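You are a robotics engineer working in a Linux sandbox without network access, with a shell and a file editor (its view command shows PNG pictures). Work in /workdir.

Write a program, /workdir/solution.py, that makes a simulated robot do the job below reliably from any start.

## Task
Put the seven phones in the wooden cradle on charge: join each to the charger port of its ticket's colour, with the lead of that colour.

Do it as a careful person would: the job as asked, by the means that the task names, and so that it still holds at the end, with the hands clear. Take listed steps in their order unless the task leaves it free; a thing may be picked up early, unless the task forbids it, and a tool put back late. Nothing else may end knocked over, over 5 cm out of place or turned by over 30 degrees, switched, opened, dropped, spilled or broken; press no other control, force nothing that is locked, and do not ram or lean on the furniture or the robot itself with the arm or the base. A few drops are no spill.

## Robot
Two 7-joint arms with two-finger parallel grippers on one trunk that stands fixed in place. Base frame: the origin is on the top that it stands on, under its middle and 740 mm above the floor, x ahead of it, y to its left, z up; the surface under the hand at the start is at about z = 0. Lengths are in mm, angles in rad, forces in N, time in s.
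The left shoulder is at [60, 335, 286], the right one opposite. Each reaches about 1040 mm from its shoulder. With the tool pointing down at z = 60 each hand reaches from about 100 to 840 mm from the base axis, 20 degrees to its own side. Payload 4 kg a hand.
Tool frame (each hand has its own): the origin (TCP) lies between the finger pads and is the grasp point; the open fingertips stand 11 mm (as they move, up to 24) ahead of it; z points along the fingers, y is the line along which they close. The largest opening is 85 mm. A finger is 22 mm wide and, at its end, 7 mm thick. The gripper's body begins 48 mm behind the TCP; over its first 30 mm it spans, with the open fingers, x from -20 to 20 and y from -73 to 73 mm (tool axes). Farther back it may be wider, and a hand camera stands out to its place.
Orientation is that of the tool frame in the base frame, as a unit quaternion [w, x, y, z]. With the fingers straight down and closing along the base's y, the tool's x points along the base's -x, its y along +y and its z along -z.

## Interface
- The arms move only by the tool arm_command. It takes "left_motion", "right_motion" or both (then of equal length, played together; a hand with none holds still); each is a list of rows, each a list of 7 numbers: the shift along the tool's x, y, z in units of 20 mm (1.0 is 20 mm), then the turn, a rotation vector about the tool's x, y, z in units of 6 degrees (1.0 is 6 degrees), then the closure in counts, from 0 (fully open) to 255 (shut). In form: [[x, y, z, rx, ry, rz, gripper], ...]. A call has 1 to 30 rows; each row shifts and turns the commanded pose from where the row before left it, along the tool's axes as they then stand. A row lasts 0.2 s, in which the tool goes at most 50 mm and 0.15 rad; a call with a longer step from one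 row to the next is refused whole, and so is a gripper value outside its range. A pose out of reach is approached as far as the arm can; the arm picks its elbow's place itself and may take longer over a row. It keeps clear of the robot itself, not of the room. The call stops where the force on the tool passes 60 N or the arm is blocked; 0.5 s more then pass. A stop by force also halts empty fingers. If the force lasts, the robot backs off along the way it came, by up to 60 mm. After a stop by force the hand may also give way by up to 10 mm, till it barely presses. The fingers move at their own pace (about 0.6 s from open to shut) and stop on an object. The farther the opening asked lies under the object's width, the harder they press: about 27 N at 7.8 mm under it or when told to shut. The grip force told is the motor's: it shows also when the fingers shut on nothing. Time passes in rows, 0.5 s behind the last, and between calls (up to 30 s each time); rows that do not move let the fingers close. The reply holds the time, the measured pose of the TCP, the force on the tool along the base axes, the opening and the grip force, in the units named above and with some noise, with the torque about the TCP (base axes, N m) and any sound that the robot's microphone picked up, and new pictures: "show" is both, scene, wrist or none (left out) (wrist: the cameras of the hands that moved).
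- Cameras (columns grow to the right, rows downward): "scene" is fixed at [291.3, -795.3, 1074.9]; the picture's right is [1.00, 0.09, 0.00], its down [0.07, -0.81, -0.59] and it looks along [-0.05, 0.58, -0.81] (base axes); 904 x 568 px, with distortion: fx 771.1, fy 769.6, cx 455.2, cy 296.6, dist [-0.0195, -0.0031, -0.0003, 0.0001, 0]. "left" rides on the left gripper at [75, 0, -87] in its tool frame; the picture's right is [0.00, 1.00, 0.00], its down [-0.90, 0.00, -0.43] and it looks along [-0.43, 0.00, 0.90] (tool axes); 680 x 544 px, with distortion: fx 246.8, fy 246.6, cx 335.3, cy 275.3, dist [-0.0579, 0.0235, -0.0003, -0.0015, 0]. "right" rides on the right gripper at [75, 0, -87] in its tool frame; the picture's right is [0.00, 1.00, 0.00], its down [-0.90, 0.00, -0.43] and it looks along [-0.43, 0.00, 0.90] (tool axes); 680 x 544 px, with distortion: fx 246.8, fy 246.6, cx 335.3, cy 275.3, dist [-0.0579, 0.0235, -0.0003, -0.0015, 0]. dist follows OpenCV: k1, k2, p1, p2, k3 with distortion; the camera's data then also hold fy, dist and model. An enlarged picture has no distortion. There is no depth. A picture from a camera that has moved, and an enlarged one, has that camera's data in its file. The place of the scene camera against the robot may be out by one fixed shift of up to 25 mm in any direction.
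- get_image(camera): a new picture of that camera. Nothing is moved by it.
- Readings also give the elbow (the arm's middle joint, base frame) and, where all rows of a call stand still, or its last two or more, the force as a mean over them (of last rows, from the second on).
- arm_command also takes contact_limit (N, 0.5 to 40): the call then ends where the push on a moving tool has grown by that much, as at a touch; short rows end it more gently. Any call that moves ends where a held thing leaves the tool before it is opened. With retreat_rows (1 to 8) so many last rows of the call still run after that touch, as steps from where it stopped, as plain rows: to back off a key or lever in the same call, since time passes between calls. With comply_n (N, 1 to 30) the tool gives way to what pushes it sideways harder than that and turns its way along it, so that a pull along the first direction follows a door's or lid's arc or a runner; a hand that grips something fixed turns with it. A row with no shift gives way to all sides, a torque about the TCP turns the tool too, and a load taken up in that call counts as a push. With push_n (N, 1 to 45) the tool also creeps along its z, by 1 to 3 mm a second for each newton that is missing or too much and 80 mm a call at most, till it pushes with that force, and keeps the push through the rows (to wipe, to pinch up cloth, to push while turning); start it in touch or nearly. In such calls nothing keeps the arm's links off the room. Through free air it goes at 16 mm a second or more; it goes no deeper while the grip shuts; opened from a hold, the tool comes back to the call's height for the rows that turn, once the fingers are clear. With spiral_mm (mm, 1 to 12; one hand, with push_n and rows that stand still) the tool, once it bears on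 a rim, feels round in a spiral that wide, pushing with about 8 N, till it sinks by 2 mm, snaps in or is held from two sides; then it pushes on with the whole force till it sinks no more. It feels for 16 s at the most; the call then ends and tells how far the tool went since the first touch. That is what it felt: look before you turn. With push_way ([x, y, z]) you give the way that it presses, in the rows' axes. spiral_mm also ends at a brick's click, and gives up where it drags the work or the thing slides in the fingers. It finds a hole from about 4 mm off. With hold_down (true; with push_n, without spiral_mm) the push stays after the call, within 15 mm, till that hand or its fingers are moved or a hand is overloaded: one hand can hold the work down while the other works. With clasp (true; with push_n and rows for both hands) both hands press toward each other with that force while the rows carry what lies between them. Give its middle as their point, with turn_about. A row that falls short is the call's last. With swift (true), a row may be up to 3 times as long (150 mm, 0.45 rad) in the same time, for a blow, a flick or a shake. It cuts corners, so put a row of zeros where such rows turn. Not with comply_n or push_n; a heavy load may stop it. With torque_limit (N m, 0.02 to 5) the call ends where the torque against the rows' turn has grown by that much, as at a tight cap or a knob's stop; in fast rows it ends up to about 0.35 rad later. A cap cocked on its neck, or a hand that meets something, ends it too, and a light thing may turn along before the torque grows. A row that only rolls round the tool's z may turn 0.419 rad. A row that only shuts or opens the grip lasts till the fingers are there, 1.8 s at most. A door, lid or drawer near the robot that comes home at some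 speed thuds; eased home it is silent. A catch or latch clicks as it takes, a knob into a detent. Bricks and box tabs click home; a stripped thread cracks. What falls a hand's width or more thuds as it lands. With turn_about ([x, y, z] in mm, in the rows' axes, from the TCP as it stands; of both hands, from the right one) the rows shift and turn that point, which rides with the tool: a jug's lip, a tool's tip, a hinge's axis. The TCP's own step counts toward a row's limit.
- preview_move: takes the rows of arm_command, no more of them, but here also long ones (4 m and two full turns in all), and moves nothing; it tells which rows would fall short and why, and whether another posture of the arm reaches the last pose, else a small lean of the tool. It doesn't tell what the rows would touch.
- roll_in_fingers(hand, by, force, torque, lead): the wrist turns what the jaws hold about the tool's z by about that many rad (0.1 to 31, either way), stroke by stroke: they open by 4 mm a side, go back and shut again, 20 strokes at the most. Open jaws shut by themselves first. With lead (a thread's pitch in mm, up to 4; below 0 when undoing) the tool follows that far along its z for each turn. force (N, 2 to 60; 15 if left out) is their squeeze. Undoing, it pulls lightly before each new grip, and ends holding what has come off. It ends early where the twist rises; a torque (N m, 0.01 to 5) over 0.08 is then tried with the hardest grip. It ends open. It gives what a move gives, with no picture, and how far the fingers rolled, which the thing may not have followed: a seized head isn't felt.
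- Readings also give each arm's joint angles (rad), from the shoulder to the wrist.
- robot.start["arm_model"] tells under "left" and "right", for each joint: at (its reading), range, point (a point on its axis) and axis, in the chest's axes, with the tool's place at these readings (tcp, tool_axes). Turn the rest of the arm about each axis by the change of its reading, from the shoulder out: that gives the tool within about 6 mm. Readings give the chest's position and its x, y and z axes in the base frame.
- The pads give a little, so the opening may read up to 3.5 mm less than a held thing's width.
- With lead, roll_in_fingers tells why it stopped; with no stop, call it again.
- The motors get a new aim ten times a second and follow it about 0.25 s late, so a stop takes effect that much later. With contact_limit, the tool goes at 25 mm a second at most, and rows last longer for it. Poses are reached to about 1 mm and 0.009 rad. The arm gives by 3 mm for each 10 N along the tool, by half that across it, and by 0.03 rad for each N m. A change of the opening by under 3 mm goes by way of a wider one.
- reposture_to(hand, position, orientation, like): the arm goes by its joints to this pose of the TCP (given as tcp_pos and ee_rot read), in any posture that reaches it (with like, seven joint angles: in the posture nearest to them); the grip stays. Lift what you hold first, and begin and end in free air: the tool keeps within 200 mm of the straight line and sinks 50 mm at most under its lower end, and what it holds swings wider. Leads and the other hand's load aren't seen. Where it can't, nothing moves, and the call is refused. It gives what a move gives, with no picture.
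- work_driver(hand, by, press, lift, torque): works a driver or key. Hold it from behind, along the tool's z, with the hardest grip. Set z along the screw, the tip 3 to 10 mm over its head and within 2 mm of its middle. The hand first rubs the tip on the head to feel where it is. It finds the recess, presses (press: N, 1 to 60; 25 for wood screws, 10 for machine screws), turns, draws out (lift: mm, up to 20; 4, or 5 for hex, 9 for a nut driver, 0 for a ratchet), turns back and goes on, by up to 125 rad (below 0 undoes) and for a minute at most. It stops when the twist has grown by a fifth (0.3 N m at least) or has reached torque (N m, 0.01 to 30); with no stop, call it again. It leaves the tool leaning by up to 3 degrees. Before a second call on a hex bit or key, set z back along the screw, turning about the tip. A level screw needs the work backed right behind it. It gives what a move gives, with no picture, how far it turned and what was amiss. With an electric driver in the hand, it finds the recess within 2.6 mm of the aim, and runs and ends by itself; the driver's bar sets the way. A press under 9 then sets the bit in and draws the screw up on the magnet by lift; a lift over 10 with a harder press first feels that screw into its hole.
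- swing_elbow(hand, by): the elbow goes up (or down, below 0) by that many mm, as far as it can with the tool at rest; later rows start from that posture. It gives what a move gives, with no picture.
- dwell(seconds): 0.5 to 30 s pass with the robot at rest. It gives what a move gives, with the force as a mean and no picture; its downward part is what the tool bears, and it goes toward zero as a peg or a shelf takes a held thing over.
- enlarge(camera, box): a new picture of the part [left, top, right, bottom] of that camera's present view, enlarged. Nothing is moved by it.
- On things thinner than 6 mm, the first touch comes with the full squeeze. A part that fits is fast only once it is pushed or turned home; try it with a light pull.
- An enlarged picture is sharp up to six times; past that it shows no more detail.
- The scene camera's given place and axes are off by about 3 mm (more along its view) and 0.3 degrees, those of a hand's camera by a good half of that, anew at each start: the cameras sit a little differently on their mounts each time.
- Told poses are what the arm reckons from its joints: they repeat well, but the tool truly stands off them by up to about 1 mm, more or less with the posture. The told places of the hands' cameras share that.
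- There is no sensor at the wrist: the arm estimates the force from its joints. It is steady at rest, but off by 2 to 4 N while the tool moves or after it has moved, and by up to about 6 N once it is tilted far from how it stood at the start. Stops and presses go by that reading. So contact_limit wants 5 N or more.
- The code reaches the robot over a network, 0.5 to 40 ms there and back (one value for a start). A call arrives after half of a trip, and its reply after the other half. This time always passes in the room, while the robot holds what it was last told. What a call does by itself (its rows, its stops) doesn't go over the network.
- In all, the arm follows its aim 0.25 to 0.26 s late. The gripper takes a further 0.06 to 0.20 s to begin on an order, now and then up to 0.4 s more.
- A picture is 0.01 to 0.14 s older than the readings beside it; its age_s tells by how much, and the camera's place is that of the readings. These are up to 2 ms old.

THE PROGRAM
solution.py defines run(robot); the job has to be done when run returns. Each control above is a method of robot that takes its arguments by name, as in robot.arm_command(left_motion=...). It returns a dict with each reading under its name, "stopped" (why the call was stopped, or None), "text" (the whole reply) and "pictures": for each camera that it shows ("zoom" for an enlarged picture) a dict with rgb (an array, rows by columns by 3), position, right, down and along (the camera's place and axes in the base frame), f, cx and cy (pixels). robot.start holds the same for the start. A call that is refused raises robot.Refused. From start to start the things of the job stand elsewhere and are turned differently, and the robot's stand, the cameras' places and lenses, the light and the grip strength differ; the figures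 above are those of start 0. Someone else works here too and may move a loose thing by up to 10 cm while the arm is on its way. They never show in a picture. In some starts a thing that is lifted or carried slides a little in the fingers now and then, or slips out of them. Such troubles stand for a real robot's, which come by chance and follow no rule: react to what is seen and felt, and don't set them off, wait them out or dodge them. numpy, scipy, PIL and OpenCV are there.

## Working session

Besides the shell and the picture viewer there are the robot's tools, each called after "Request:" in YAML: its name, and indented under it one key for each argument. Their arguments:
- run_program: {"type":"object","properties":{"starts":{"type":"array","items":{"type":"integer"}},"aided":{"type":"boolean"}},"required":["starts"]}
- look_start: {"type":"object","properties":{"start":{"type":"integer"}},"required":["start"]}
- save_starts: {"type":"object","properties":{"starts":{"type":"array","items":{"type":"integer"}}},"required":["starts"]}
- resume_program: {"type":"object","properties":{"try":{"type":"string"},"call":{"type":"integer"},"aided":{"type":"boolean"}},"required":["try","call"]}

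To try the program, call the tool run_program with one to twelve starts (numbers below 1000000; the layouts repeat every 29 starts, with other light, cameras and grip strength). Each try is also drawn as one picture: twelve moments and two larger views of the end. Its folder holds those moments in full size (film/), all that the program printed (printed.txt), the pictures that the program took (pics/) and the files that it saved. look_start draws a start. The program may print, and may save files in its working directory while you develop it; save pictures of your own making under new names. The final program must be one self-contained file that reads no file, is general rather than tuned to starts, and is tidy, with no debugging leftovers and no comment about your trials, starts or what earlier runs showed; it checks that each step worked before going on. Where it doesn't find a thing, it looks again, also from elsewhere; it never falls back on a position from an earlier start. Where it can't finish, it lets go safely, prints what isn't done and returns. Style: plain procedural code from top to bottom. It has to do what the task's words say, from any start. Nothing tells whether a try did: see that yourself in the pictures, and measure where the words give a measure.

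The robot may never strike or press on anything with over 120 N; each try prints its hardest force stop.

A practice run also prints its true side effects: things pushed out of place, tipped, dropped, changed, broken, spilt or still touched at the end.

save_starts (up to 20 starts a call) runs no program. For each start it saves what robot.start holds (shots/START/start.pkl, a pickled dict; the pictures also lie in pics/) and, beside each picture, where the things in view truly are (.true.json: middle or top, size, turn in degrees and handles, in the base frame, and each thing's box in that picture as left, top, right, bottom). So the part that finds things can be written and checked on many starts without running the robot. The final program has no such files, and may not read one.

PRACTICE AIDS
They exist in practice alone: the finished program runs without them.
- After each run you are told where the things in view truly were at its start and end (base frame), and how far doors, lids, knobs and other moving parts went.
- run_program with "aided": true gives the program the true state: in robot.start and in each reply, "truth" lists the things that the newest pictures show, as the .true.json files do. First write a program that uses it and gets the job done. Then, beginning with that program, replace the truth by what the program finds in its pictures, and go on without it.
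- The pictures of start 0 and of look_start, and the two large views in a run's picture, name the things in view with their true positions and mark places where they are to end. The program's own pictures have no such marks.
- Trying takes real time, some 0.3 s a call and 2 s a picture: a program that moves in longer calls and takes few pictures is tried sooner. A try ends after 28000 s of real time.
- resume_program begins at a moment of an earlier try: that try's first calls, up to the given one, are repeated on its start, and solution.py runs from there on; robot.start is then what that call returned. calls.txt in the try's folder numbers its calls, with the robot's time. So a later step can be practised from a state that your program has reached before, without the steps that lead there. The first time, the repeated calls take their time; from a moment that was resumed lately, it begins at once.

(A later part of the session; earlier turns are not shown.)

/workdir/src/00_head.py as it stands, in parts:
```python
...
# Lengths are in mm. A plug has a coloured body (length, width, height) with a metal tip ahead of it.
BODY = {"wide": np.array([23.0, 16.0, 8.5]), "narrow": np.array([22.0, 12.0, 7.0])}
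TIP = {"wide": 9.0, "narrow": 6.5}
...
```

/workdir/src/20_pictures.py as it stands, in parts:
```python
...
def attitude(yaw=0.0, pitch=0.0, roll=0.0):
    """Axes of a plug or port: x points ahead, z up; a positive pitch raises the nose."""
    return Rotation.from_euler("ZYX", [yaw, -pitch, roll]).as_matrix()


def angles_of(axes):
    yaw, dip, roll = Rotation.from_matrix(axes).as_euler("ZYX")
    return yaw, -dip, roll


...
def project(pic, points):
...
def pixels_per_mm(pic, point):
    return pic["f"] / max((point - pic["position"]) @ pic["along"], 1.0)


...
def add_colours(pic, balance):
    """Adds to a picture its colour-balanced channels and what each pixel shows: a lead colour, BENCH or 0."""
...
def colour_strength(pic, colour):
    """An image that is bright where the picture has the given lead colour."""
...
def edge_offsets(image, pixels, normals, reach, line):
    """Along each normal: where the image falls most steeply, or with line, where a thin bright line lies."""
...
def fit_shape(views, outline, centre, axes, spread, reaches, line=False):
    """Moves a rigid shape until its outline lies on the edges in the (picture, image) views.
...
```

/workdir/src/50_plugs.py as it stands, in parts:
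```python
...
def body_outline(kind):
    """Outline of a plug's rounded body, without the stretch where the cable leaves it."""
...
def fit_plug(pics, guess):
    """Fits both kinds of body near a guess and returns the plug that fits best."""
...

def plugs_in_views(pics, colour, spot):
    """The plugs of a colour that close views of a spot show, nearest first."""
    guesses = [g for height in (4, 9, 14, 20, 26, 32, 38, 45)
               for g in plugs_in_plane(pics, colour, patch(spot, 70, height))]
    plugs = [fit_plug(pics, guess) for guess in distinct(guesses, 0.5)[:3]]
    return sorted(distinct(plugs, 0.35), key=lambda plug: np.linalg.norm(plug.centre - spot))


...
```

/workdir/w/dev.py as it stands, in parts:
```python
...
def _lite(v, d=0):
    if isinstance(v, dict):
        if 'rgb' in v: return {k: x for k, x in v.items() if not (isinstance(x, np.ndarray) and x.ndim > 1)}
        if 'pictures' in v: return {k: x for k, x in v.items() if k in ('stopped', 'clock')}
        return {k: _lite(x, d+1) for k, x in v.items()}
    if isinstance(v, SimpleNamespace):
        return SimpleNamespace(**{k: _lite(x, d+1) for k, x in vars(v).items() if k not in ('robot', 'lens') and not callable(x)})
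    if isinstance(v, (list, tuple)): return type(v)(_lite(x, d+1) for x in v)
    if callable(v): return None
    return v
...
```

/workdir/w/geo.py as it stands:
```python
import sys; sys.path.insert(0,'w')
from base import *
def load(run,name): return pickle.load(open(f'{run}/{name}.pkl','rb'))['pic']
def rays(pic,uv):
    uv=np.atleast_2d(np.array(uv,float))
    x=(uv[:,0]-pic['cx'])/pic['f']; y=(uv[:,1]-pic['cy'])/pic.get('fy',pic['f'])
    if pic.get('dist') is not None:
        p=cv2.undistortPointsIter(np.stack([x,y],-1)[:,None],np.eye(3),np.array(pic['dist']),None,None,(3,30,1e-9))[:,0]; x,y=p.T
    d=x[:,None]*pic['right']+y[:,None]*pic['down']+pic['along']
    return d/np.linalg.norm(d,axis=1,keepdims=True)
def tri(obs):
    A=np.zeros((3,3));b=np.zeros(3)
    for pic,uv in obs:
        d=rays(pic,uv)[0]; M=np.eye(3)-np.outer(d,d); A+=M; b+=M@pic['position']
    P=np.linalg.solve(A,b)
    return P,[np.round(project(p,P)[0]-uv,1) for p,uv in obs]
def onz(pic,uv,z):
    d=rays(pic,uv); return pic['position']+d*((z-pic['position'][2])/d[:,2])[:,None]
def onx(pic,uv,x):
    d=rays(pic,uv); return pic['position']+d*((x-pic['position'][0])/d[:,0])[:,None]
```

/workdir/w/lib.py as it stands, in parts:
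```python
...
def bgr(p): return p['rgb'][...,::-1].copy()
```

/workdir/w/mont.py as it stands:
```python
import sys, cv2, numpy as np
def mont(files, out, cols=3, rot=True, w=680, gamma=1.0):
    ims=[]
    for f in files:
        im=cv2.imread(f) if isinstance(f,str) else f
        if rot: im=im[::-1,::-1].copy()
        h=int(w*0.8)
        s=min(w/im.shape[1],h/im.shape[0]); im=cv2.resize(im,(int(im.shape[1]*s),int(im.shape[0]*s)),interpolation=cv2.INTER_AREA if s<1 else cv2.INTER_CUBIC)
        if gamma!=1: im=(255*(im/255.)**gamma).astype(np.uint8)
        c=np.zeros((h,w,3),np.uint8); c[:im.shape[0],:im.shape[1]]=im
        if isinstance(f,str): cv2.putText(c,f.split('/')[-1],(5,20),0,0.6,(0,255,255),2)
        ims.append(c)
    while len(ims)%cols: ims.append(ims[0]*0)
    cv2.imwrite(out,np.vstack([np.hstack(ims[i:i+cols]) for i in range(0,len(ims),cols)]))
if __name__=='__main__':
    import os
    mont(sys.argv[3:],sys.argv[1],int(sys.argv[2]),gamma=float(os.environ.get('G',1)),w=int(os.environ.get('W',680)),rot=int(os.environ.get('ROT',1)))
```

```bash
cd /workdir; cat >> w/lib.py <<'E'
def records(run,name=None):
    out=[]
    with open(f'/workdir/runs/{run}/rec.pkl','rb') as f:
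        while True:
            try: r=pickle.load(f)
            except Exception: break
            if name is None or r[0]==name: out.append(r)
    return out
def full(run,p):
    p=dict(p); p['rgb']=cv2.imread(glob.glob(f'/workdir/runs/{run}/pics/{p["n"]:03d}_*.png')[0])[...,::-1].copy()
    add_colours(p,p['balance']); return p
def dots(im,px,col=(255,0,255),r=1):
    for u,v in np.reshape(px,(-1,2)): cv2.circle(im,(int(round(u*4)),int(round(v*4))),4*r,col,-1,cv2.LINE_AA,2)
    return im
def label(im,t):
    im=im[::-1,::-1].copy(); cv2.putText(im,str(t),(5,30),0,0.9,(0,255,255),2); return im[::-1,::-1].copy()
E
python3 - <<'E'
import sys; sys.path.insert(0,'w')
from lib import *
run='011_start3'
R=records(run,'look_at_held'); seen=set(); L=[]
for name,n0,n1,a,r in R:
    h=a[1]
    if (h.colour,h.kind) in seen: continue
    seen.add((h.colour,h.kind))
    p=full(run,r); im=bgr(p); c=p['tcp']+p['tool']@h.centre; ax=p['tool']@h.axes
    pts,n=body_outline(h.kind)(p,c,ax); dots(im,project(p,c+pts@ax.T)); L.append(label(im,n1))
mont(L[:12],'w/m.png',4,w=480,gamma=0.8)
E
grep 'look_at_held\|pick_up' runs/011_start3/log.txt | grep -A1 pick_up | cut -c1-200 | head -50; sed -n '/^#47 /p' runs/011_start3/log.txt; grep -a -m3 -i 'stopped' runs/011_start3/calls.txt
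```

```text
#41 t46    pick_up left <yellow wide [347.32 281.48   3.79] ypr[ 6.  -1.3 -2.4] score=0.63> = <yellow wide [-3.27 -0.   21.5 ] ypr[ 0. -0.  0.]>
#43 t50      look_at_held <yellow wide [-6.64 -0.09 25.54] ypr[ 0.1  3.8 -0.2] score=0.73> pic43
--
#95 t109    pick_up left <yellow wide [375.66 183.32   5.71] ypr[  0.3 -12.9   0.6] score=0.62> = <yellow wide [-2.28  0.   19.4 ] ypr[ 0. -0.  0.]>
#97 t112      look_at_held <yellow wide [-4.58 -0.46 22.45] ypr[ 0.2 -8.  -0.3] score=0.73> pic97
--
#147 t169    pick_up left <yellow wide [373.42 183.18   5.17] ypr[ -0.9 -12.4   0.6] score=0.59> = <yellow wide [-2.28 -0.   19.54] ypr[ 0. -0.  0.]>
#149 t171      look_at_held <yellow wide [-4.88 -0.49 22.18] ypr[-0.2 -8.2  0.1] score=0.75> pic149
--
#200 t230    pick_up left <yellow narrow [363.29 226.63   6.7 ] ypr[40.   1.5  7. ] score=0.49> = <yellow narrow [-3.8   0.   20.48] ypr[ 0. -0.  0.]>
#202 t233      look_at_held <yellow narrow [-4.4  -0.46 21.52] ypr[-1.8 -2.1  0.3] score=0.74> pic202
--
#238 t270    pick_up left <blue wide [314.95 125.67   3.76] ypr[-10.9  -0.9   3.2] score=0.73> = <blue wide [-2.42  0.   21.34] ypr[ 0. -0.  0.]>
#240 t272      look_at_held <blue wide [-4.17 -0.7  23.39] ypr[-0.1  1.2 -0. ] score=0.75> pic240
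--
#296 t336    pick_up left <blue wide [370.06 127.71  23.12] ypr[-6.9 15.4  7.7] score=0.57> = <blue wide [-2.07 -0.   20.09] ypr[ 0. -0.  0.]>
#298 t338      look_at_held <blue wide [-3.   -0.36 21.37] ypr[-1.5 15.3  0.6] score=0.65> pic298
--
#362 t407    pick_up left <blue wide [370.67 130.88  20.84] ypr[-2.6 11.1  2.1] score=0.47> = <blue wide [-3.72 -0.   19.15] ypr[ 0. -0.  0.]>
#364 t409      look_at_held <blue wide [-4.32 -0.72 21.46] ypr[-1.8 15.4  0.4] score=0.65> pic364
--
#420 t473    pick_up left <blue narrow [367.46  62.77   4.58] ypr[-15.1   0.5  23.5] score=0.50> = None
#439 t498    pick_up left <blue narrow [367.65  63.13   3.26] ypr[-15.4   0.1   0.6] score=0.53> = None
#458 t525    pick_up left <blue narrow [367.73  64.63   3.5 ] ypr[-14.8   0.3  -7.1] score=0.50> = None
#477 t554    pick_up left <red wide [331.63 201.65   3.96] ypr[-5.3  1.5  7.9] score=0.50> = <red wide [-1.65 -0.   23.44] ypr[ 0. -0.  0.]>
#479 t557      look_at_held <red wide [-2.49 -0.47 24.7 ] ypr[-0.4 -1.5 -0.2] score=0.54> pic479
--
#580 t666    pick_up left <red wide [414.73  28.3   33.67] ypr[90.2  1.5  5.2] score=0.38> = None
#599 t692    pick_up left <red narrow [328.18 119.08   4.1 ] ypr[61.9 -1.7 -0.7] score=0.65> = <red narrow [-3.59  0.   23.61] ypr[ 0. -0.  0.]>
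#601 t696      look_at_held <red narrow [-4.29 -0.42 24.62] ypr[-0.2  1.  -0.1] score=0.80> pic601
--
#678 t783    pick_up left <red narrow [416.7   35.59  42.01] ypr[91.2  3.4 23.3] score=0.37> = None
#697 t807    pick_up left <white wide [346.64 -26.99   4.04] ypr[ 8.7  0.4 -4.2] score=0.60> = <white wide [-2.35 -0.   21.05] ypr[ 0. -0.  0.]>
#699 t810      look_at_held <white wide [-6.74 -0.63 21.85] ypr[-3.1  0.4 -0.1] score=0.54> pic699
--
#765 t878    pick_up left <white wide [371.56  80.22  17.22] ypr[5.7 6.  6.5] score=0.55> = <white wide [-2.64  0.   19.37] ypr[ 0. -0.  0.]>
#767 t880      look_at_held <white wide [-5.3  -0.9  20.02] ypr[-3.  13.8  0.4] score=0.43> pic767
--
#831 t949    pick_up left <white wide [371.56  80.91  16.  ] ypr[ 3.7  8.9 -0.7] score=0.53> = <white wide [-2.8   0.   19.81] ypr[ 0. -0.  0.]>
#833 t952      look_at_held <white wide [-5.26 -0.49 21.64] ypr[-2.7 14.2  0.3] score=0.57> pic833
--
#893 t1015    pick_up right <white narrow [347.86 -35.54   2.98] ypr[-36.7  -0.7  -6.2] score=0.48> = <white narrow [-3.51  0.   22.03] ypr[ 0. -0.  0.]>
#895 t1018      look_at_held <white narrow [-2.15 -0.35 15.76] ypr[-4.4 -6.3 -0.8] score=0.62> pic895
--
#961 t1090    pick_up left <white narrow [520.    31.54  31.48] ypr[-87.4   3.8 -11.8] score=0.39> = None
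#986 t1125    pick_up left <white narrow [525.86  34.67  19.39] ypr[-82.2  -4.5 -20. ] score=0.35> = None
#1038 t1184    pick_up right <purple wide [345.68  49.13   2.55] ypr[-0.9 -2.2  5.2] score=0.48> = None
#1057 t1210    pick_up right <purple wide [346.17  43.11   2.43] ypr[-6.1  1.   0.8] score=0.66> = <purple wide [-3.02 -0.   24.97] ypr[ 0. -0.  0.]>
#1059 t1212      look_at_held <purple wide [-4.93 -0.   28.04] ypr[ 0.2  3.1 -0.2] score=0.64> pic1059
--
#47 t55      move left [378.5 180.5  54.7] F [ 0.  -0.7 -0.6] w 15.90 stopped in row 9 (left hand): the force on the tool changed by as much as was asked; the commanded pose now lies on the row's line, as far along as the tool gotTraceback (most recent call last):
  File "<stdin>", line 9, in <module>
  File "/workdir/w/lib.py", line 39, in full
    p=dict(p); p['rgb']=cv2.imread(glob.glob(f'/workdir/runs/{run}/pics/{p["n"]:03d}_*.png')[0])[...,::-1].copy()
                                   ~~~~~~~~~~~~~~~~~~~~~~~~~~~~~~~~~~~~~~~~~~~~~~~~~~~~~~~~~^^^
IndexError: list index out of range
```

View /workdir/w/m.png

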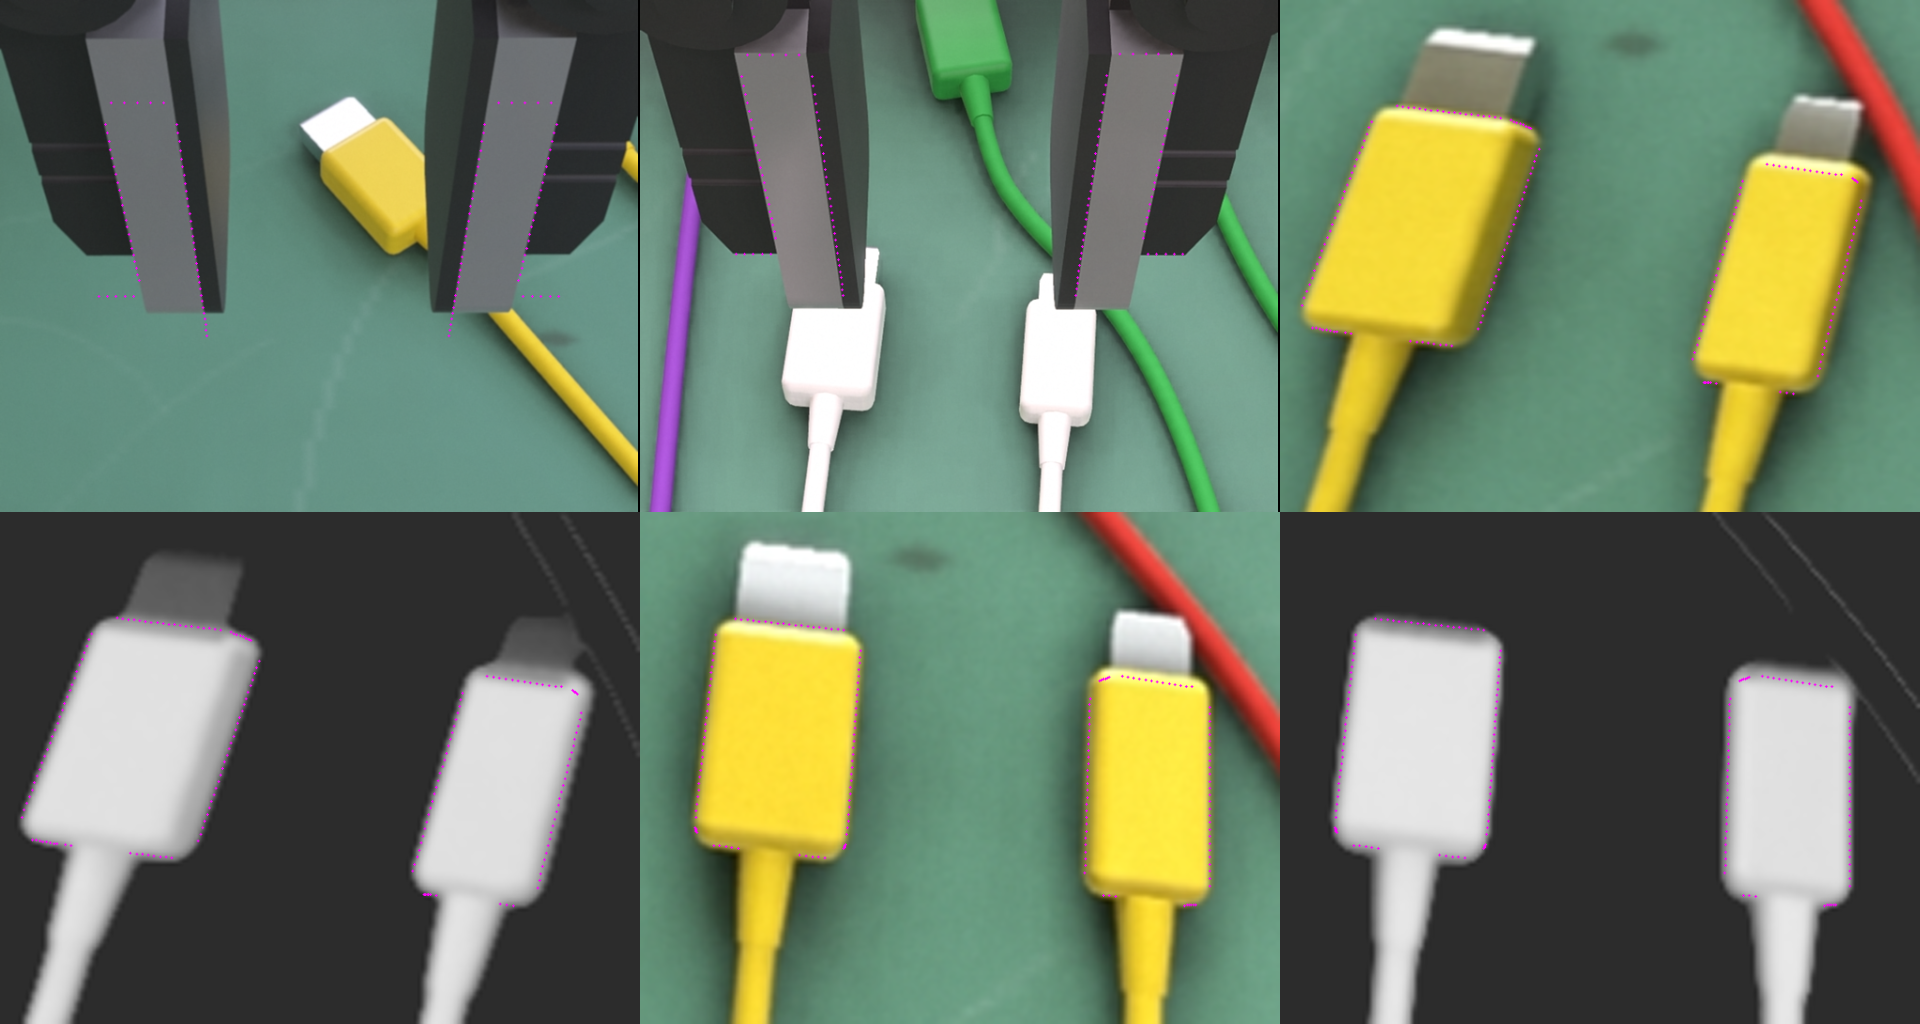

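```bash
cd /workdir; ls runs/011_start3/pics | grep png | sort -n | sed -n '1,30p;550,560p' | tr '\n' ' '; grep -c enlarge runs/011_start3/calls.txt; sed -n '36,48p' runs/011_start3/calls.txt
```

```text
000_left.png 000_right.png 000_scene.png 002_zoom.png 005_zoom.png 007_left.png 009_right.png 012_zoom.png 014_zoom.png 016_zoom.png 019_zoom.png 022_zoom.png 025_zoom.png 029_zoom.png 032_zoom.png 035_zoom.png 037_zoom.png 039_zoom.png 041_zoom.png 044_zoom.png 051_zoom.png 053_zoom.png 058_zoom.png 061_zoom.png 065_zoom.png 070_zoom.png 072_zoom.png 077_zoom.png 079_zoom.png 084_zoom.png 1674_zoom.png 1676_zoom.png 1678_zoom.png 1687_zoom.png 1689_zoom.png 1692_zoom.png 1693_scene.png 537
36 40.4 s arm_command
37 40.4 s enlarge
38 42.6 s arm_command
39 43.8 s arm_command
40 45.1 s arm_command
41 46.4 s arm_command
42 49.5 s arm_command
43 49.5 s enlarge
44 50.8 s arm_command
45 50.8 s enlarge
46 52.0 s arm_command
47 54.7 s arm_command
48 55.8 s arm_command
```

```bash
cd /workdir; python3 - <<'E'
s=open('w/lib.py').read()
s=s.replace('''def full(run,p):
    p=dict(p); p['rgb']=cv2.imread(glob.glob(f'/workdir/runs/{run}/pics/{p["n"]:03d}_*.png')[0])[...,::-1].copy()''','''_pm={}
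def picfile(run,n):
    if run not in _pm:
        calls=[int(l.split()[0]) for l in open(f'/workdir/runs/{run}/calls.txt') if 'enlarge' in l or 'get_image' in l]
        fs=sorted([f for f in glob.glob(f'/workdir/runs/{run}/pics/*.png') if not os.path.basename(f).startswith('000_')],key=lambda f:int(os.path.basename(f).split('_')[0]))
        if len(calls)!=len(fs): print('picmap mismatch',len(calls),len(fs))
        _pm[run]=dict(zip(calls[len(calls)-len(fs):],fs))
    return _pm[run][n]
def full(run,p):
    p=dict(p); p['rgb']=cv2.imread(picfile(run,p['n']))[...,::-1].copy()''')
open('w/lib.py','w').write(s)
E
cat > w/t9.py <<'E'
from lib import *
run='011_start3'
R=records(run,'look_at_held'); seen=set(); L=[]
for name,n0,n1,a,r in R:
    h=a[1]
    if (h.colour,h.kind) in seen: continue
    seen.add((h.colour,h.kind))
    p=full(run,r); im=bgr(p); c=p['tcp']+p['tool']@h.centre; ax=p['tool']@h.axes
    pts,n=body_outline(h.kind)(p,c,ax); dots(im,project(p,c+pts@ax.T)); L.append(label(im,n1))
mont(L[:12],'w/m.png',4,w=480,gamma=0.8)
E
python3 w/t9.py
```

```text
Traceback (most recent call last):
  File "/workdir/w/t9.py", line 8, in <module>
    p=full(run,r); im=bgr(p); c=p['tcp']+p['tool']@h.centre; ax=p['tool']@h.axes
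                                         ~^^^^^^^^
KeyError: 'tool'
```

View /workdir/w/m.png

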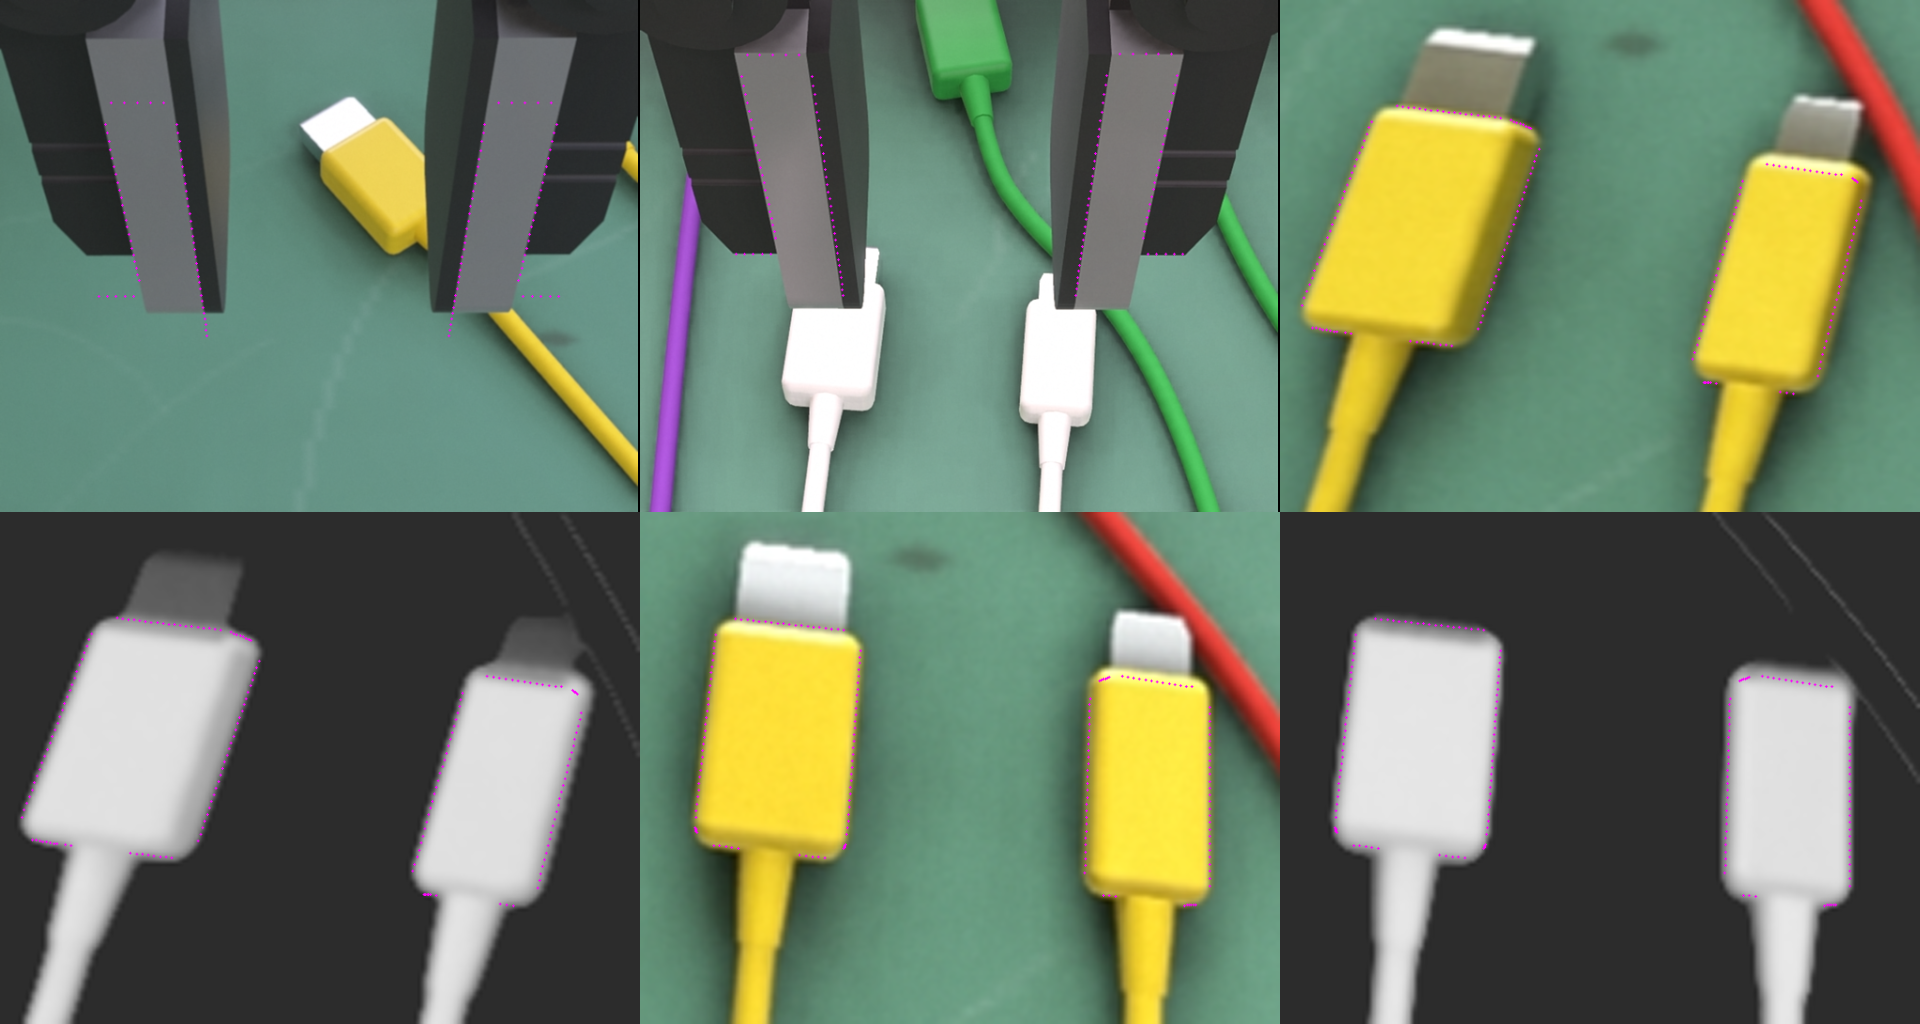

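```bash
cd /workdir; sed -i 's/isinstance(x, np.ndarray) and x.ndim > 1/isinstance(x, np.ndarray) and x.size > 20/' w/dev.py; echo "if os.path.exists('/workdir/w/m.png'): os.remove('/workdir/w/m.png')" >> w/lib.py; sed -i "s/p=full(run,r);/p=full(run,r); p['tool']=a[0].axes;/" w/t9.py; python3 w/t9.py
```

```text
(no output)
```

View /workdir/w/m.png

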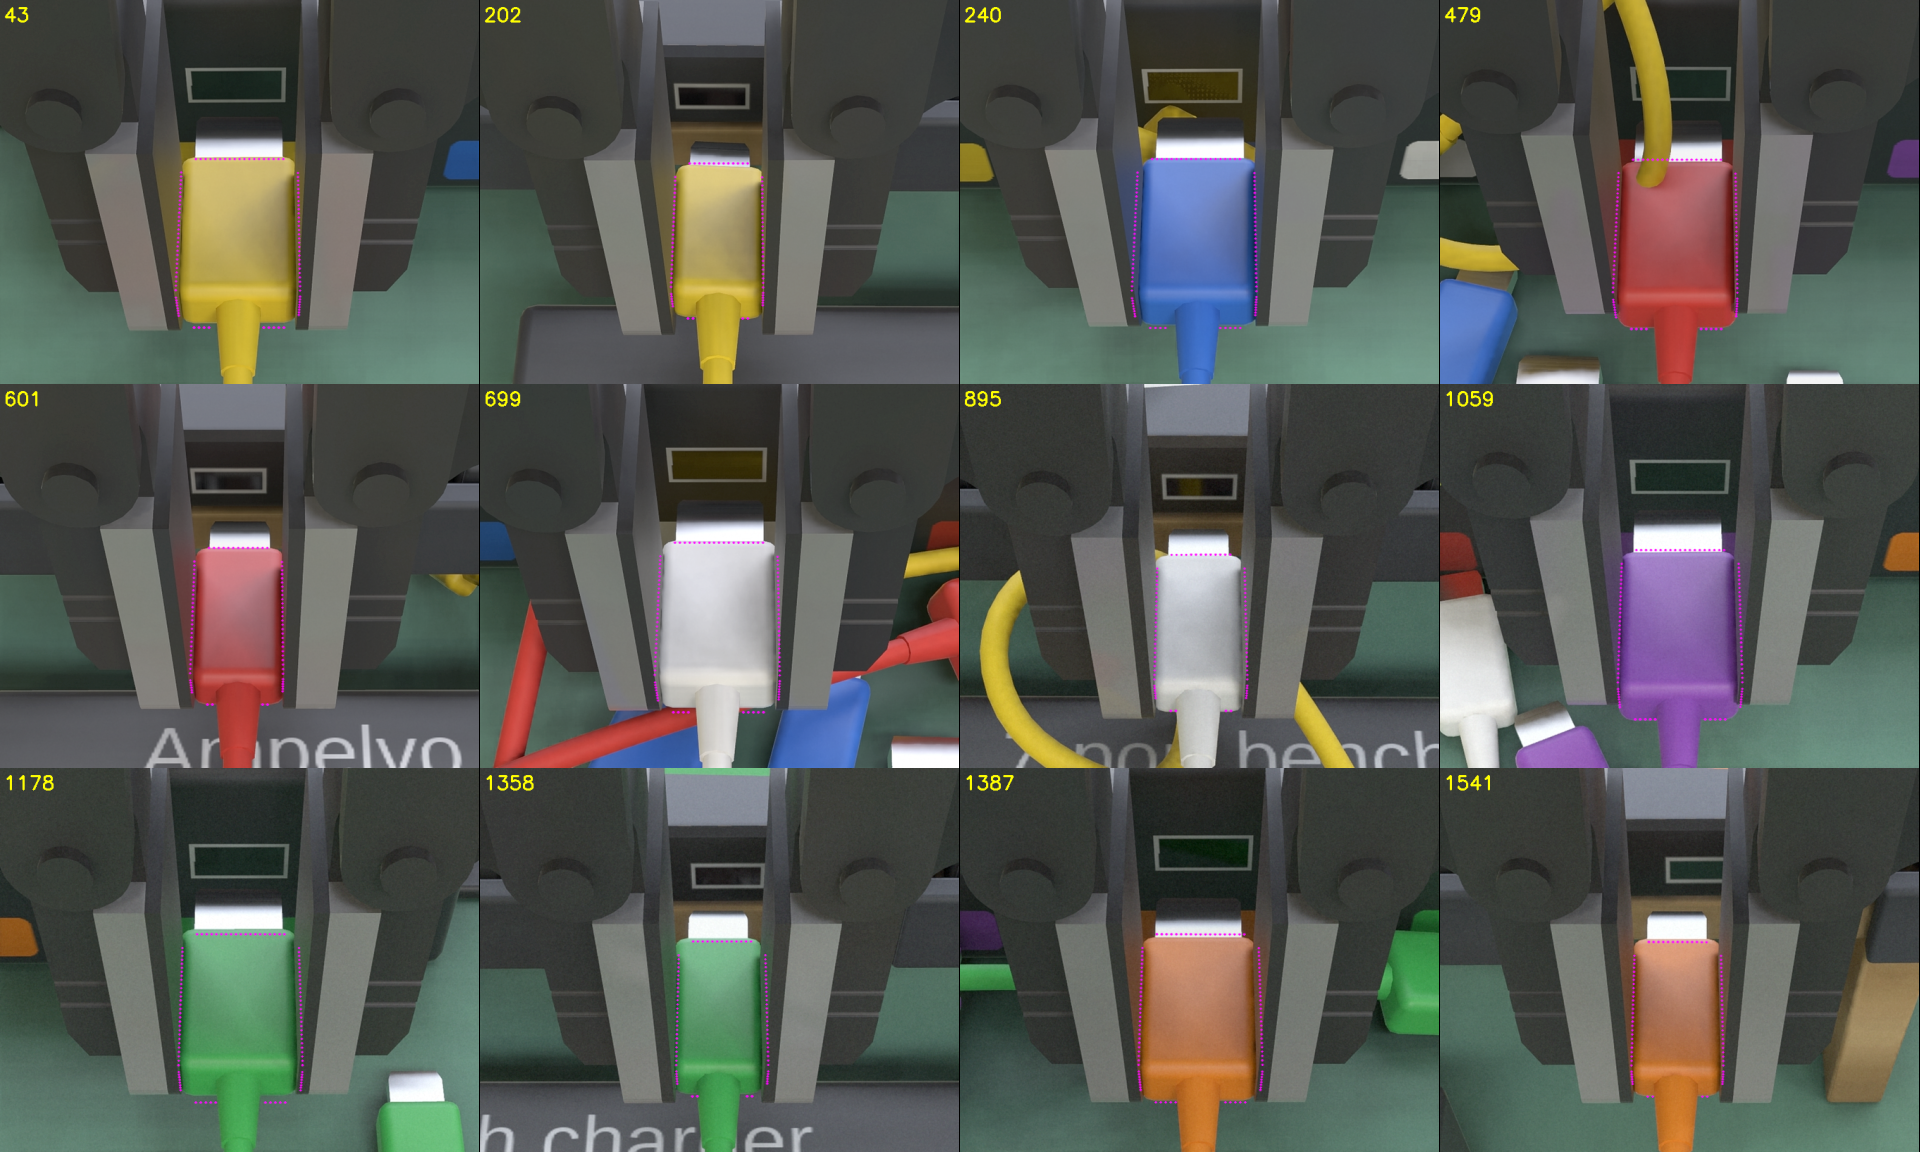

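```bash
cd /workdir; cat > w/t10.py <<'E'
from lib import *
import lib
from scipy.optimize import least_squares
data=[]
for run in ('011_start3','011_start13'):
  for name,n0,n1,a,r in records(run,'plugs_in_views'):
    for p in r:
        y,pi,ro=np.degrees(angles_of(p.axes))
        if p.centre[2]<5.5 and abs(pi)<3 and abs(ro)<10 and p.score>0.45 and not any(np.linalg.norm(p.centre-q.centre)<3 for q,_ in data):
            data.append((p,[full(run,x) for x in a[0]]))
print(len(data))
def sil(pic,c,ax,dims,r,goals):
    # signed distance (mm) of goal pixels to the silhouette of a rounded box
    inner=np.array(list(itertools.product((-1,1),repeat=3)))*(dims/2-r)
    px=project(pic,c+inner@ax.T); s=pixels_per_mm(pic,c)
    hull=cv2.convexHull(px.astype(np.float32),returnPoints=False)[:,0]; H=px[hull]; A=H; B=np.roll(H,-1,0)
    d=goals[:,None]-A; e=B-A; t=np.clip((d*e).sum(2)/(e*e).sum(1),0,1)
    return np.linalg.norm(d-t[...,None]*e,axis=2).min(1)/s-r
for p,pics in data:
    obs=[]
    for pic in pics:
        im=colour_strength(pic,p.colour); pts,n=body_outline(p.kind)(pic,p.centre,p.axes); px=project(pic,p.centre+pts@p.axes.T)
        off,st=edge_offsets(im,px,n,6,False); ok=st>0.3*np.median(st); obs.append((pic,(px+off[:,None]*n)[ok]))
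    yaw=angles_of(p.axes)[0]
    def res(x): return np.concatenate([sil(pic,x[:3],attitude(x[3]),np.r_[x[4:6],BODY[p.kind][2]],1.5,g) for pic,g in obs])
    r=least_squares(res,np.r_[p.centre,yaw,BODY[p.kind][:2]],loss='cauchy',f_scale=0.15)
    print(p.colour,p.kind,r.x,np.median(np.abs(r.fun)).round(3))
p,pics=[d for d in data if d[0].kind=='wide' and d[0].colour=='red'][0]
L=[]
for pic in pics:
    L.append(cv2.resize(cv2.getRectSubPix(bgr(pic),(250,200),tuple(project(pic,p.centre))),None,fx=2.5,fy=2.5,interpolation=cv2.INTER_CUBIC))
R=records('011_start3','look_at_held')
for n in (240,699,601):
    r=[x for x in R if x[2]==n][0]; pic=full('011_start3',r[4]); L.append(cv2.resize(cv2.getRectSubPix(bgr(pic),(400,320),(340,215)),None,fx=1.6,fy=1.6,interpolation=cv2.INTER_CUBIC))
mont(L,'w/m.png',3,w=620,gamma=0.8)
E
python3 w/t10.py
```

```text
25
yellow wide [347.32 281.5    3.87   0.11  22.86  15.91] 0.092
yellow narrow [351.85 241.74   2.9    0.11  22.83  12.36] 0.089
blue narrow [307.17  86.32   3.36  -0.19  22.99  12.3 ] 0.059
blue wide [314.88 125.59   4.16  -0.2   23.06  15.82] 0.065
blue narrow [296.17  84.04   3.15  -0.3  161.76  11.81] 0.059
blue narrow [365.84  62.77   2.44  -0.28  22.79  12.36] 0.075
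red wide [331.48 201.36   4.67  -0.09  23.12  15.77] 0.13
red narrow [328.11 118.78   3.97   1.09  22.62  12.42] 0.064
white wide [346.57 -27.03   4.11   0.15  23.05  15.87] 0.075
white narrow [272.61 -78.26   4.77   0.15 183.5   11.6 ] 0.077
white narrow [351.98 -45.24   1.97  -0.65  22.74  12.42] 0.071
white narrow [296.91   3.14   2.62  -0.65 149.78  12.  ] 0.071
purple narrow [290.1   10.11   2.96  -0.   134.71  11.68] 0.043
purple wide [345.56  48.96   2.81  -0.03  22.93  15.74] 0.083
purple wide [346.07  43.04   3.    -0.11  23.    15.72] 0.051
green wide [ 348.12 -101.83    2.38   -0.     23.11   15.92] 0.063
green wide [ 376.71 -118.53    3.63   -0.04   23.12   15.83] 0.056
green narrow [ 377.95 -154.9     2.39   -0.     22.91   12.35] 0.048
green wide [ 379.65 -118.13    3.71   -0.03   23.1    15.83] 0.06
orange narrow [  81.01 -189.29    3.14   -0.2   400.21   10.14] 0.059
orange wide [ 267.51 -185.8     4.17   -0.16   22.93   15.8 ] 0.065
orange narrow [ 281.48 -218.55    3.02   -1.17   22.62   12.59] 0.062
orange narrow [ 241.23 -122.86    2.35   -1.14  227.21   12.15] 0.058
yellow wide [329.61 358.22   3.47  -0.64  22.79  15.94] 0.073
yellow narrow [306.08 325.97   2.83  -0.64  22.13  12.74] 0.06
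```

View /workdir/w/m.png

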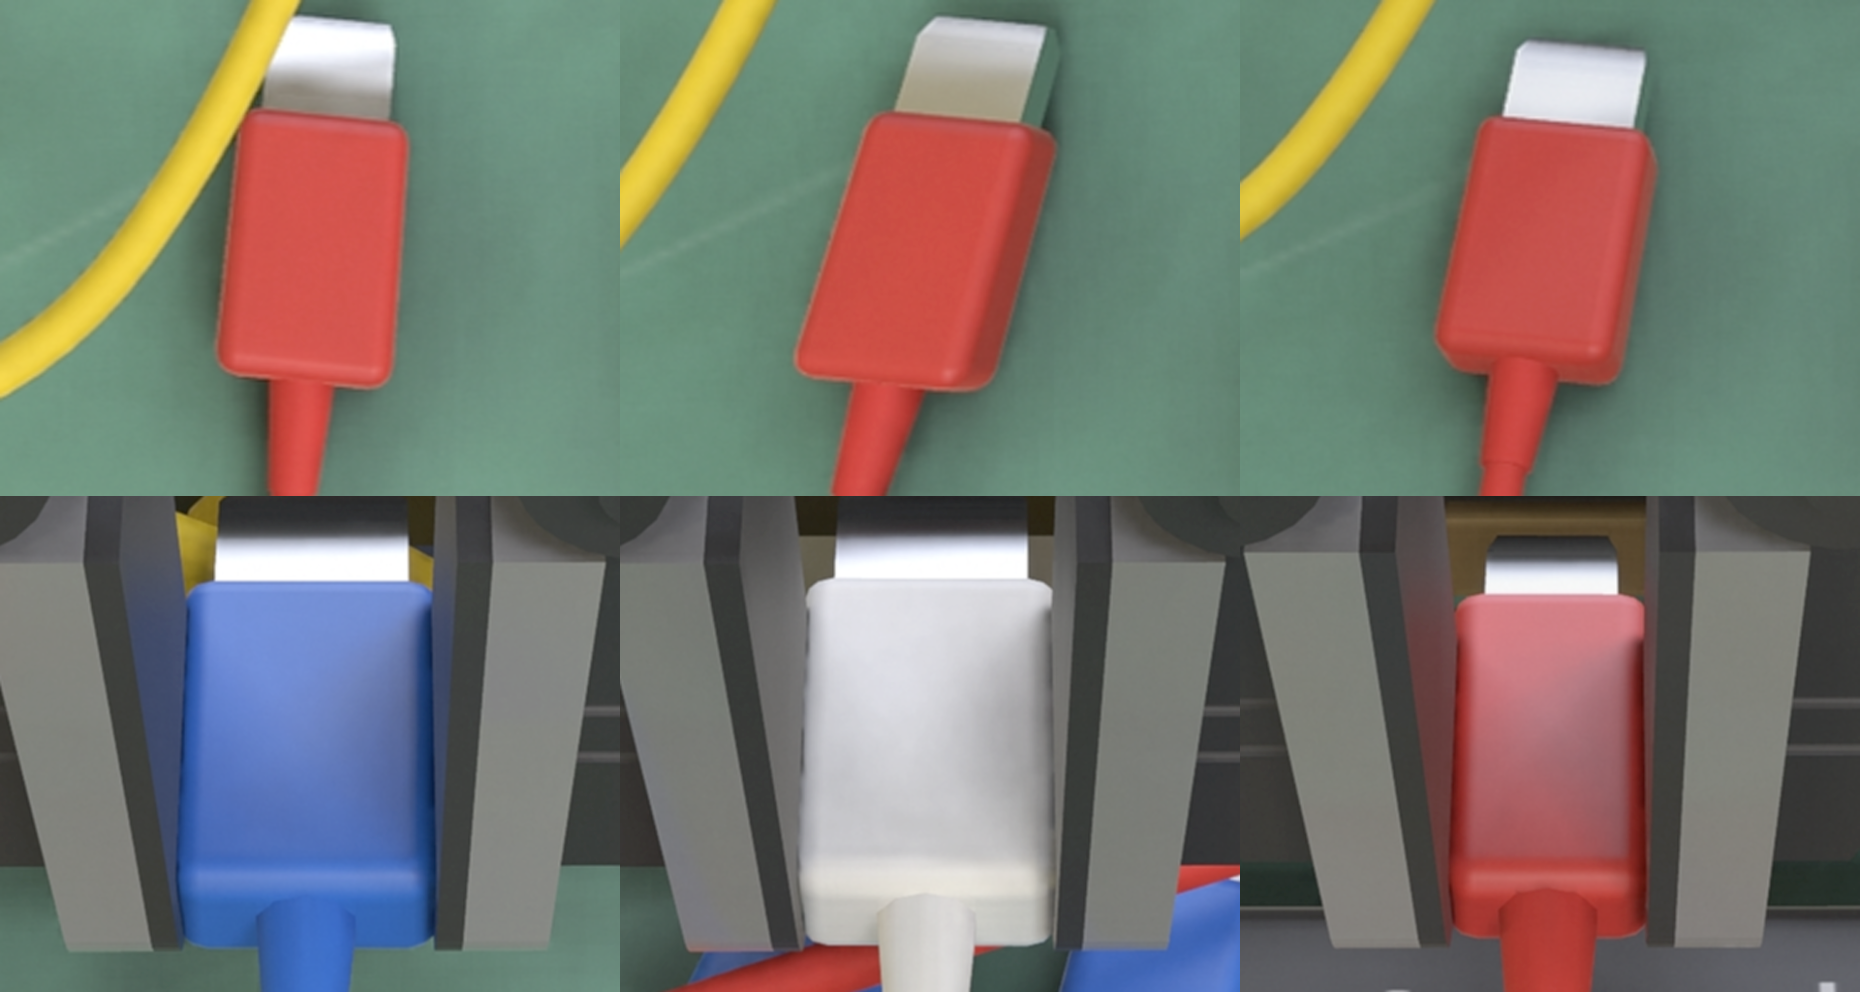

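```bash
cd /workdir; sed -i 's/"narrow": np.array(\[22.0, 12.0, 7.0\])/"narrow": np.array([23.0, 12.4, 6.6])/; s/\[23.0, 16.0, 8.5\]/[23.0, 16.0, 8.0]/' src/00_head.py; cat > w/t10b.py <<'E'
src=open('w/t10.py').read(); exec(src[:src.index('for p,pics in data')])
for kind in BODY:
    D=[]
    for p,pics in data:
        if p.kind!=kind: continue
        p=fit_plug(pics,p); obs=[]
        for pic in pics:
            im=colour_strength(pic,p.colour); pts,n=body_outline(p.kind)(pic,p.centre,p.axes); px=project(pic,p.centre+pts@p.axes.T)
            off,st=edge_offsets(im,px,n,5,False); ok=st>0.3*np.median(st); obs.append((pic,(px+off[:,None]*n)[ok]))
        D.append((p,obs)); print(p.colour,p.kind,p.centre,np.degrees(angles_of(p.axes)),round(p.score,2))
    def res(x): return np.concatenate([sil(pic,x[4+4*i:7+4*i],attitude(x[7+4*i]),x[:3],x[3],g) for i,(p,obs) in enumerate(D) for pic,g in obs])
    r=least_squares(res,np.r_[BODY[kind],1.5,np.ravel([[*p.centre,angles_of(p.axes)[0]] for p,_ in D])],loss='cauchy',f_scale=0.15,max_nfev=15)
    print(kind,r.x[:4],np.median(np.abs(r.fun)))
R=records('011_start3'); last=None
for name,n0,n1,a,r in R:
    if name=='pick_up': last=(a[1],r)
    if name=='look_at_held' and last and last[1] and abs(angles_of(last[0].axes)[1])<0.05:
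        h=a[1]; pic=full('011_start3',r); hand=a[0]; last=None
        c=hand.position+hand.axes@h.centre; ax=hand.axes@h.axes
        c2,ax2,s=fit_shape([(pic,colour_strength(pic,h.colour))],body_outline(h.kind),c,ax,[4,2,4,0.01,0.15,0.01],[2,1.2,.8,.5,.5])
        c3,ax3,s3=fit_shape([(pic,colour_strength(pic,h.colour))],body_outline(h.kind),c,ax,[4,2,.05,0.01,0.15,0.01],[2,1.2,.8,.5,.5])
        print(n1,h.colour,h.kind,c2-c,np.degrees(angles_of(ax2)),round(s,2),'|',c3-c,np.degrees(angles_of(ax3)),round(s3,2))
E
PYTHONPATH=$PYTHONPATH:w python3 w/t10b.py
```

```text
25
yellow wide [347.41 281.51   3.91] [ 6.09 -2.71 -2.64] 0.6
blue wide [314.95 125.65   3.91] [-10.85  -1.04   2.2 ] 0.8
red wide [331.52 201.56   4.01] [-4.72 -2.71  2.53] 0.52
white wide [346.64 -27.     3.93] [ 8.73  0.49 -3.39] 0.63
purple wide [345.7   49.04   2.69] [-1.1  -1.47  2.92] 0.53
purple wide [346.15  43.07   2.73] [-6.21  0.42  0.64] 0.71
green wide [ 348.2  -101.83    1.81] [ 0.05 -2.47  0.3 ] 0.46
green wide [ 376.8  -118.39    3.05] [-1.93 -0.44  2.71] 0.56
green wide [ 379.64 -118.11    3.24] [-1.85 -1.5   0.95] 0.51
orange wide [ 267.5  -185.79    4.01] [-9.34  0.42 -1.56] 0.53
yellow wide [329.85 358.18   2.88] [-36.49  -0.27   1.21] 0.53
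wide [23.1  15.99  7.95  1.59] 0.08353885720052079
yellow narrow [351.91 241.72   2.94] [ 6.29 -2.25 -2.28] 0.66
blue narrow [307.21  86.34   3.26] [-10.89  -2.1   -0.88] 0.75
blue narrow [362.69  63.54   3.21] [-17.04   0.45  -1.29] 0.68
blue narrow [365.71  62.95   3.13] [-16.33  -2.08  -1.54] 0.53
red narrow [328.07 118.73   4.09] [62.13 -3.99 -0.25] 0.84
white narrow [352.81 -66.56   3.06] [ 8.89 -0.37 -0.03] 0.67
white narrow [351.9  -45.08   1.96] [-37.25  -1.5  -21.24] 0.63
white narrow [347.94 -35.36   2.17] [-36.7   -2.43   0.44] 0.6
purple narrow [346.23  10.09   2.45] [ 0.14 -0.5   3.46] 0.68
green narrow [ 377.93 -154.88    2.28] [-0.03 -1.9   2.02] 0.73
orange narrow [ 266.62 -227.8     3.18] [-11.45  -1.83   2.58] 0.67
orange narrow [ 281.54 -218.56    2.49] [-66.95   0.4    0.63] 0.68
orange narrow [ 283.98 -215.89    2.18] [-65.38  -0.05  -7.09] 0.77
yellow narrow [305.86 326.16   2.77] [-36.71  -1.65  -4.25] 0.61
narrow [23.08 12.6   6.05  1.59] 0.07193014090745886
43 yellow wide [ 2.41 -0.22 -2.62] [-0.13  4.03 -0.03] 0.71 | [ 0.59 -0.51  0.  ] [ 0.05 -0.29  0.06] 0.7
202 yellow narrow [ 2.01 -0.31 -2.92] [-1.26 -3.69  0.26] 0.61 | [-0.03 -0.22  0.  ] [-1.47 -6.63  0.2 ] 0.71
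240 blue wide [ 2.32 -0.61 -2.94] [-0.62  5.21 -0.06] 0.78 | [ 0.34 -0.91 -0.  ] [-0.36  0.02  0.05] 0.75
479 red wide [ 1.66 -0.35 -2.51] [-0.1   3.1  -0.36] 0.6 | [ 0.   -0.59  0.  ] [-0.05 -1.03 -0.35] 0.58
601 red narrow [ 3.01 -0.31 -4.25] [-0.09  0.88 -0.07] 0.76 | [ 0.11 -0.25  0.  ] [-1.32 -4.17 -0.58] 0.68
699 white wide [ 1.42 -0.49 -1.33] [-0.15  1.28  0.1 ] 0.52 | [ 0.55 -0.39  0.  ] [-2.35  0.14 -0.16] 0.49
895 white narrow [-1.21 -0.21  1.73] [-1.63 -6.16 -0.46] 0.39 | [-0.09 -0.24  0.  ] [-2.43 -2.76 -0.25] 0.44
1059 purple wide [ 2.41  0.04 -3.87] [ 0.16  7.41 -0.52] 0.65 | [-0.17 -0.23  0.  ] [ 0.24  0.28 -0.36] 0.67
1178 green wide [ 3.1  -0.01 -2.99] [ 0.08  5.86 -0.26] 0.63 | [ 1.04 -0.21 -0.  ] [ 0.16  0.51 -0.33] 0.64
1239 green wide [ 3.26  0.15 -3.46] [ 0.01  5.43 -0.12] 0.61 | [ 0.83 -0.11 -0.  ] [ 0.05 -0.3  -0.06] 0.63
1298 green wide [ 1.85 -0.31 -2.54] [ 0.13  4.65 -0.09] 0.66 | [ 0.07 -0.12  0.  ] [ 0.03  0.36 -0.12] 0.49
1358 green narrow [ 3.35  0.24 -3.98] [0.41 1.23 0.35] 0.63 | [ 0.55  0.05 -0.01] [-0.06 -3.46  0.19] 0.53
1387 orange wide [ 1.94 -0.1  -2.77] [0.43 1.48 0.37] 0.74 | [ 0.01 -0.27 -0.  ] [ 0.38 -2.59  0.34] 0.56
1517 orange wide [ 0.77 -0.51 -1.63] [0.03 2.99 0.4 ] 0.54 | [-0.37 -0.5  -0.  ] [-0.25  0.27  0.23] 0.55
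1541 orange narrow [-0.41  0.09  1.15] [-0.27 -3.21  0.  ] 0.48 | [ 0.41  0.21 -0.  ] [-0.18 -1.85  0.09] 0.48
```

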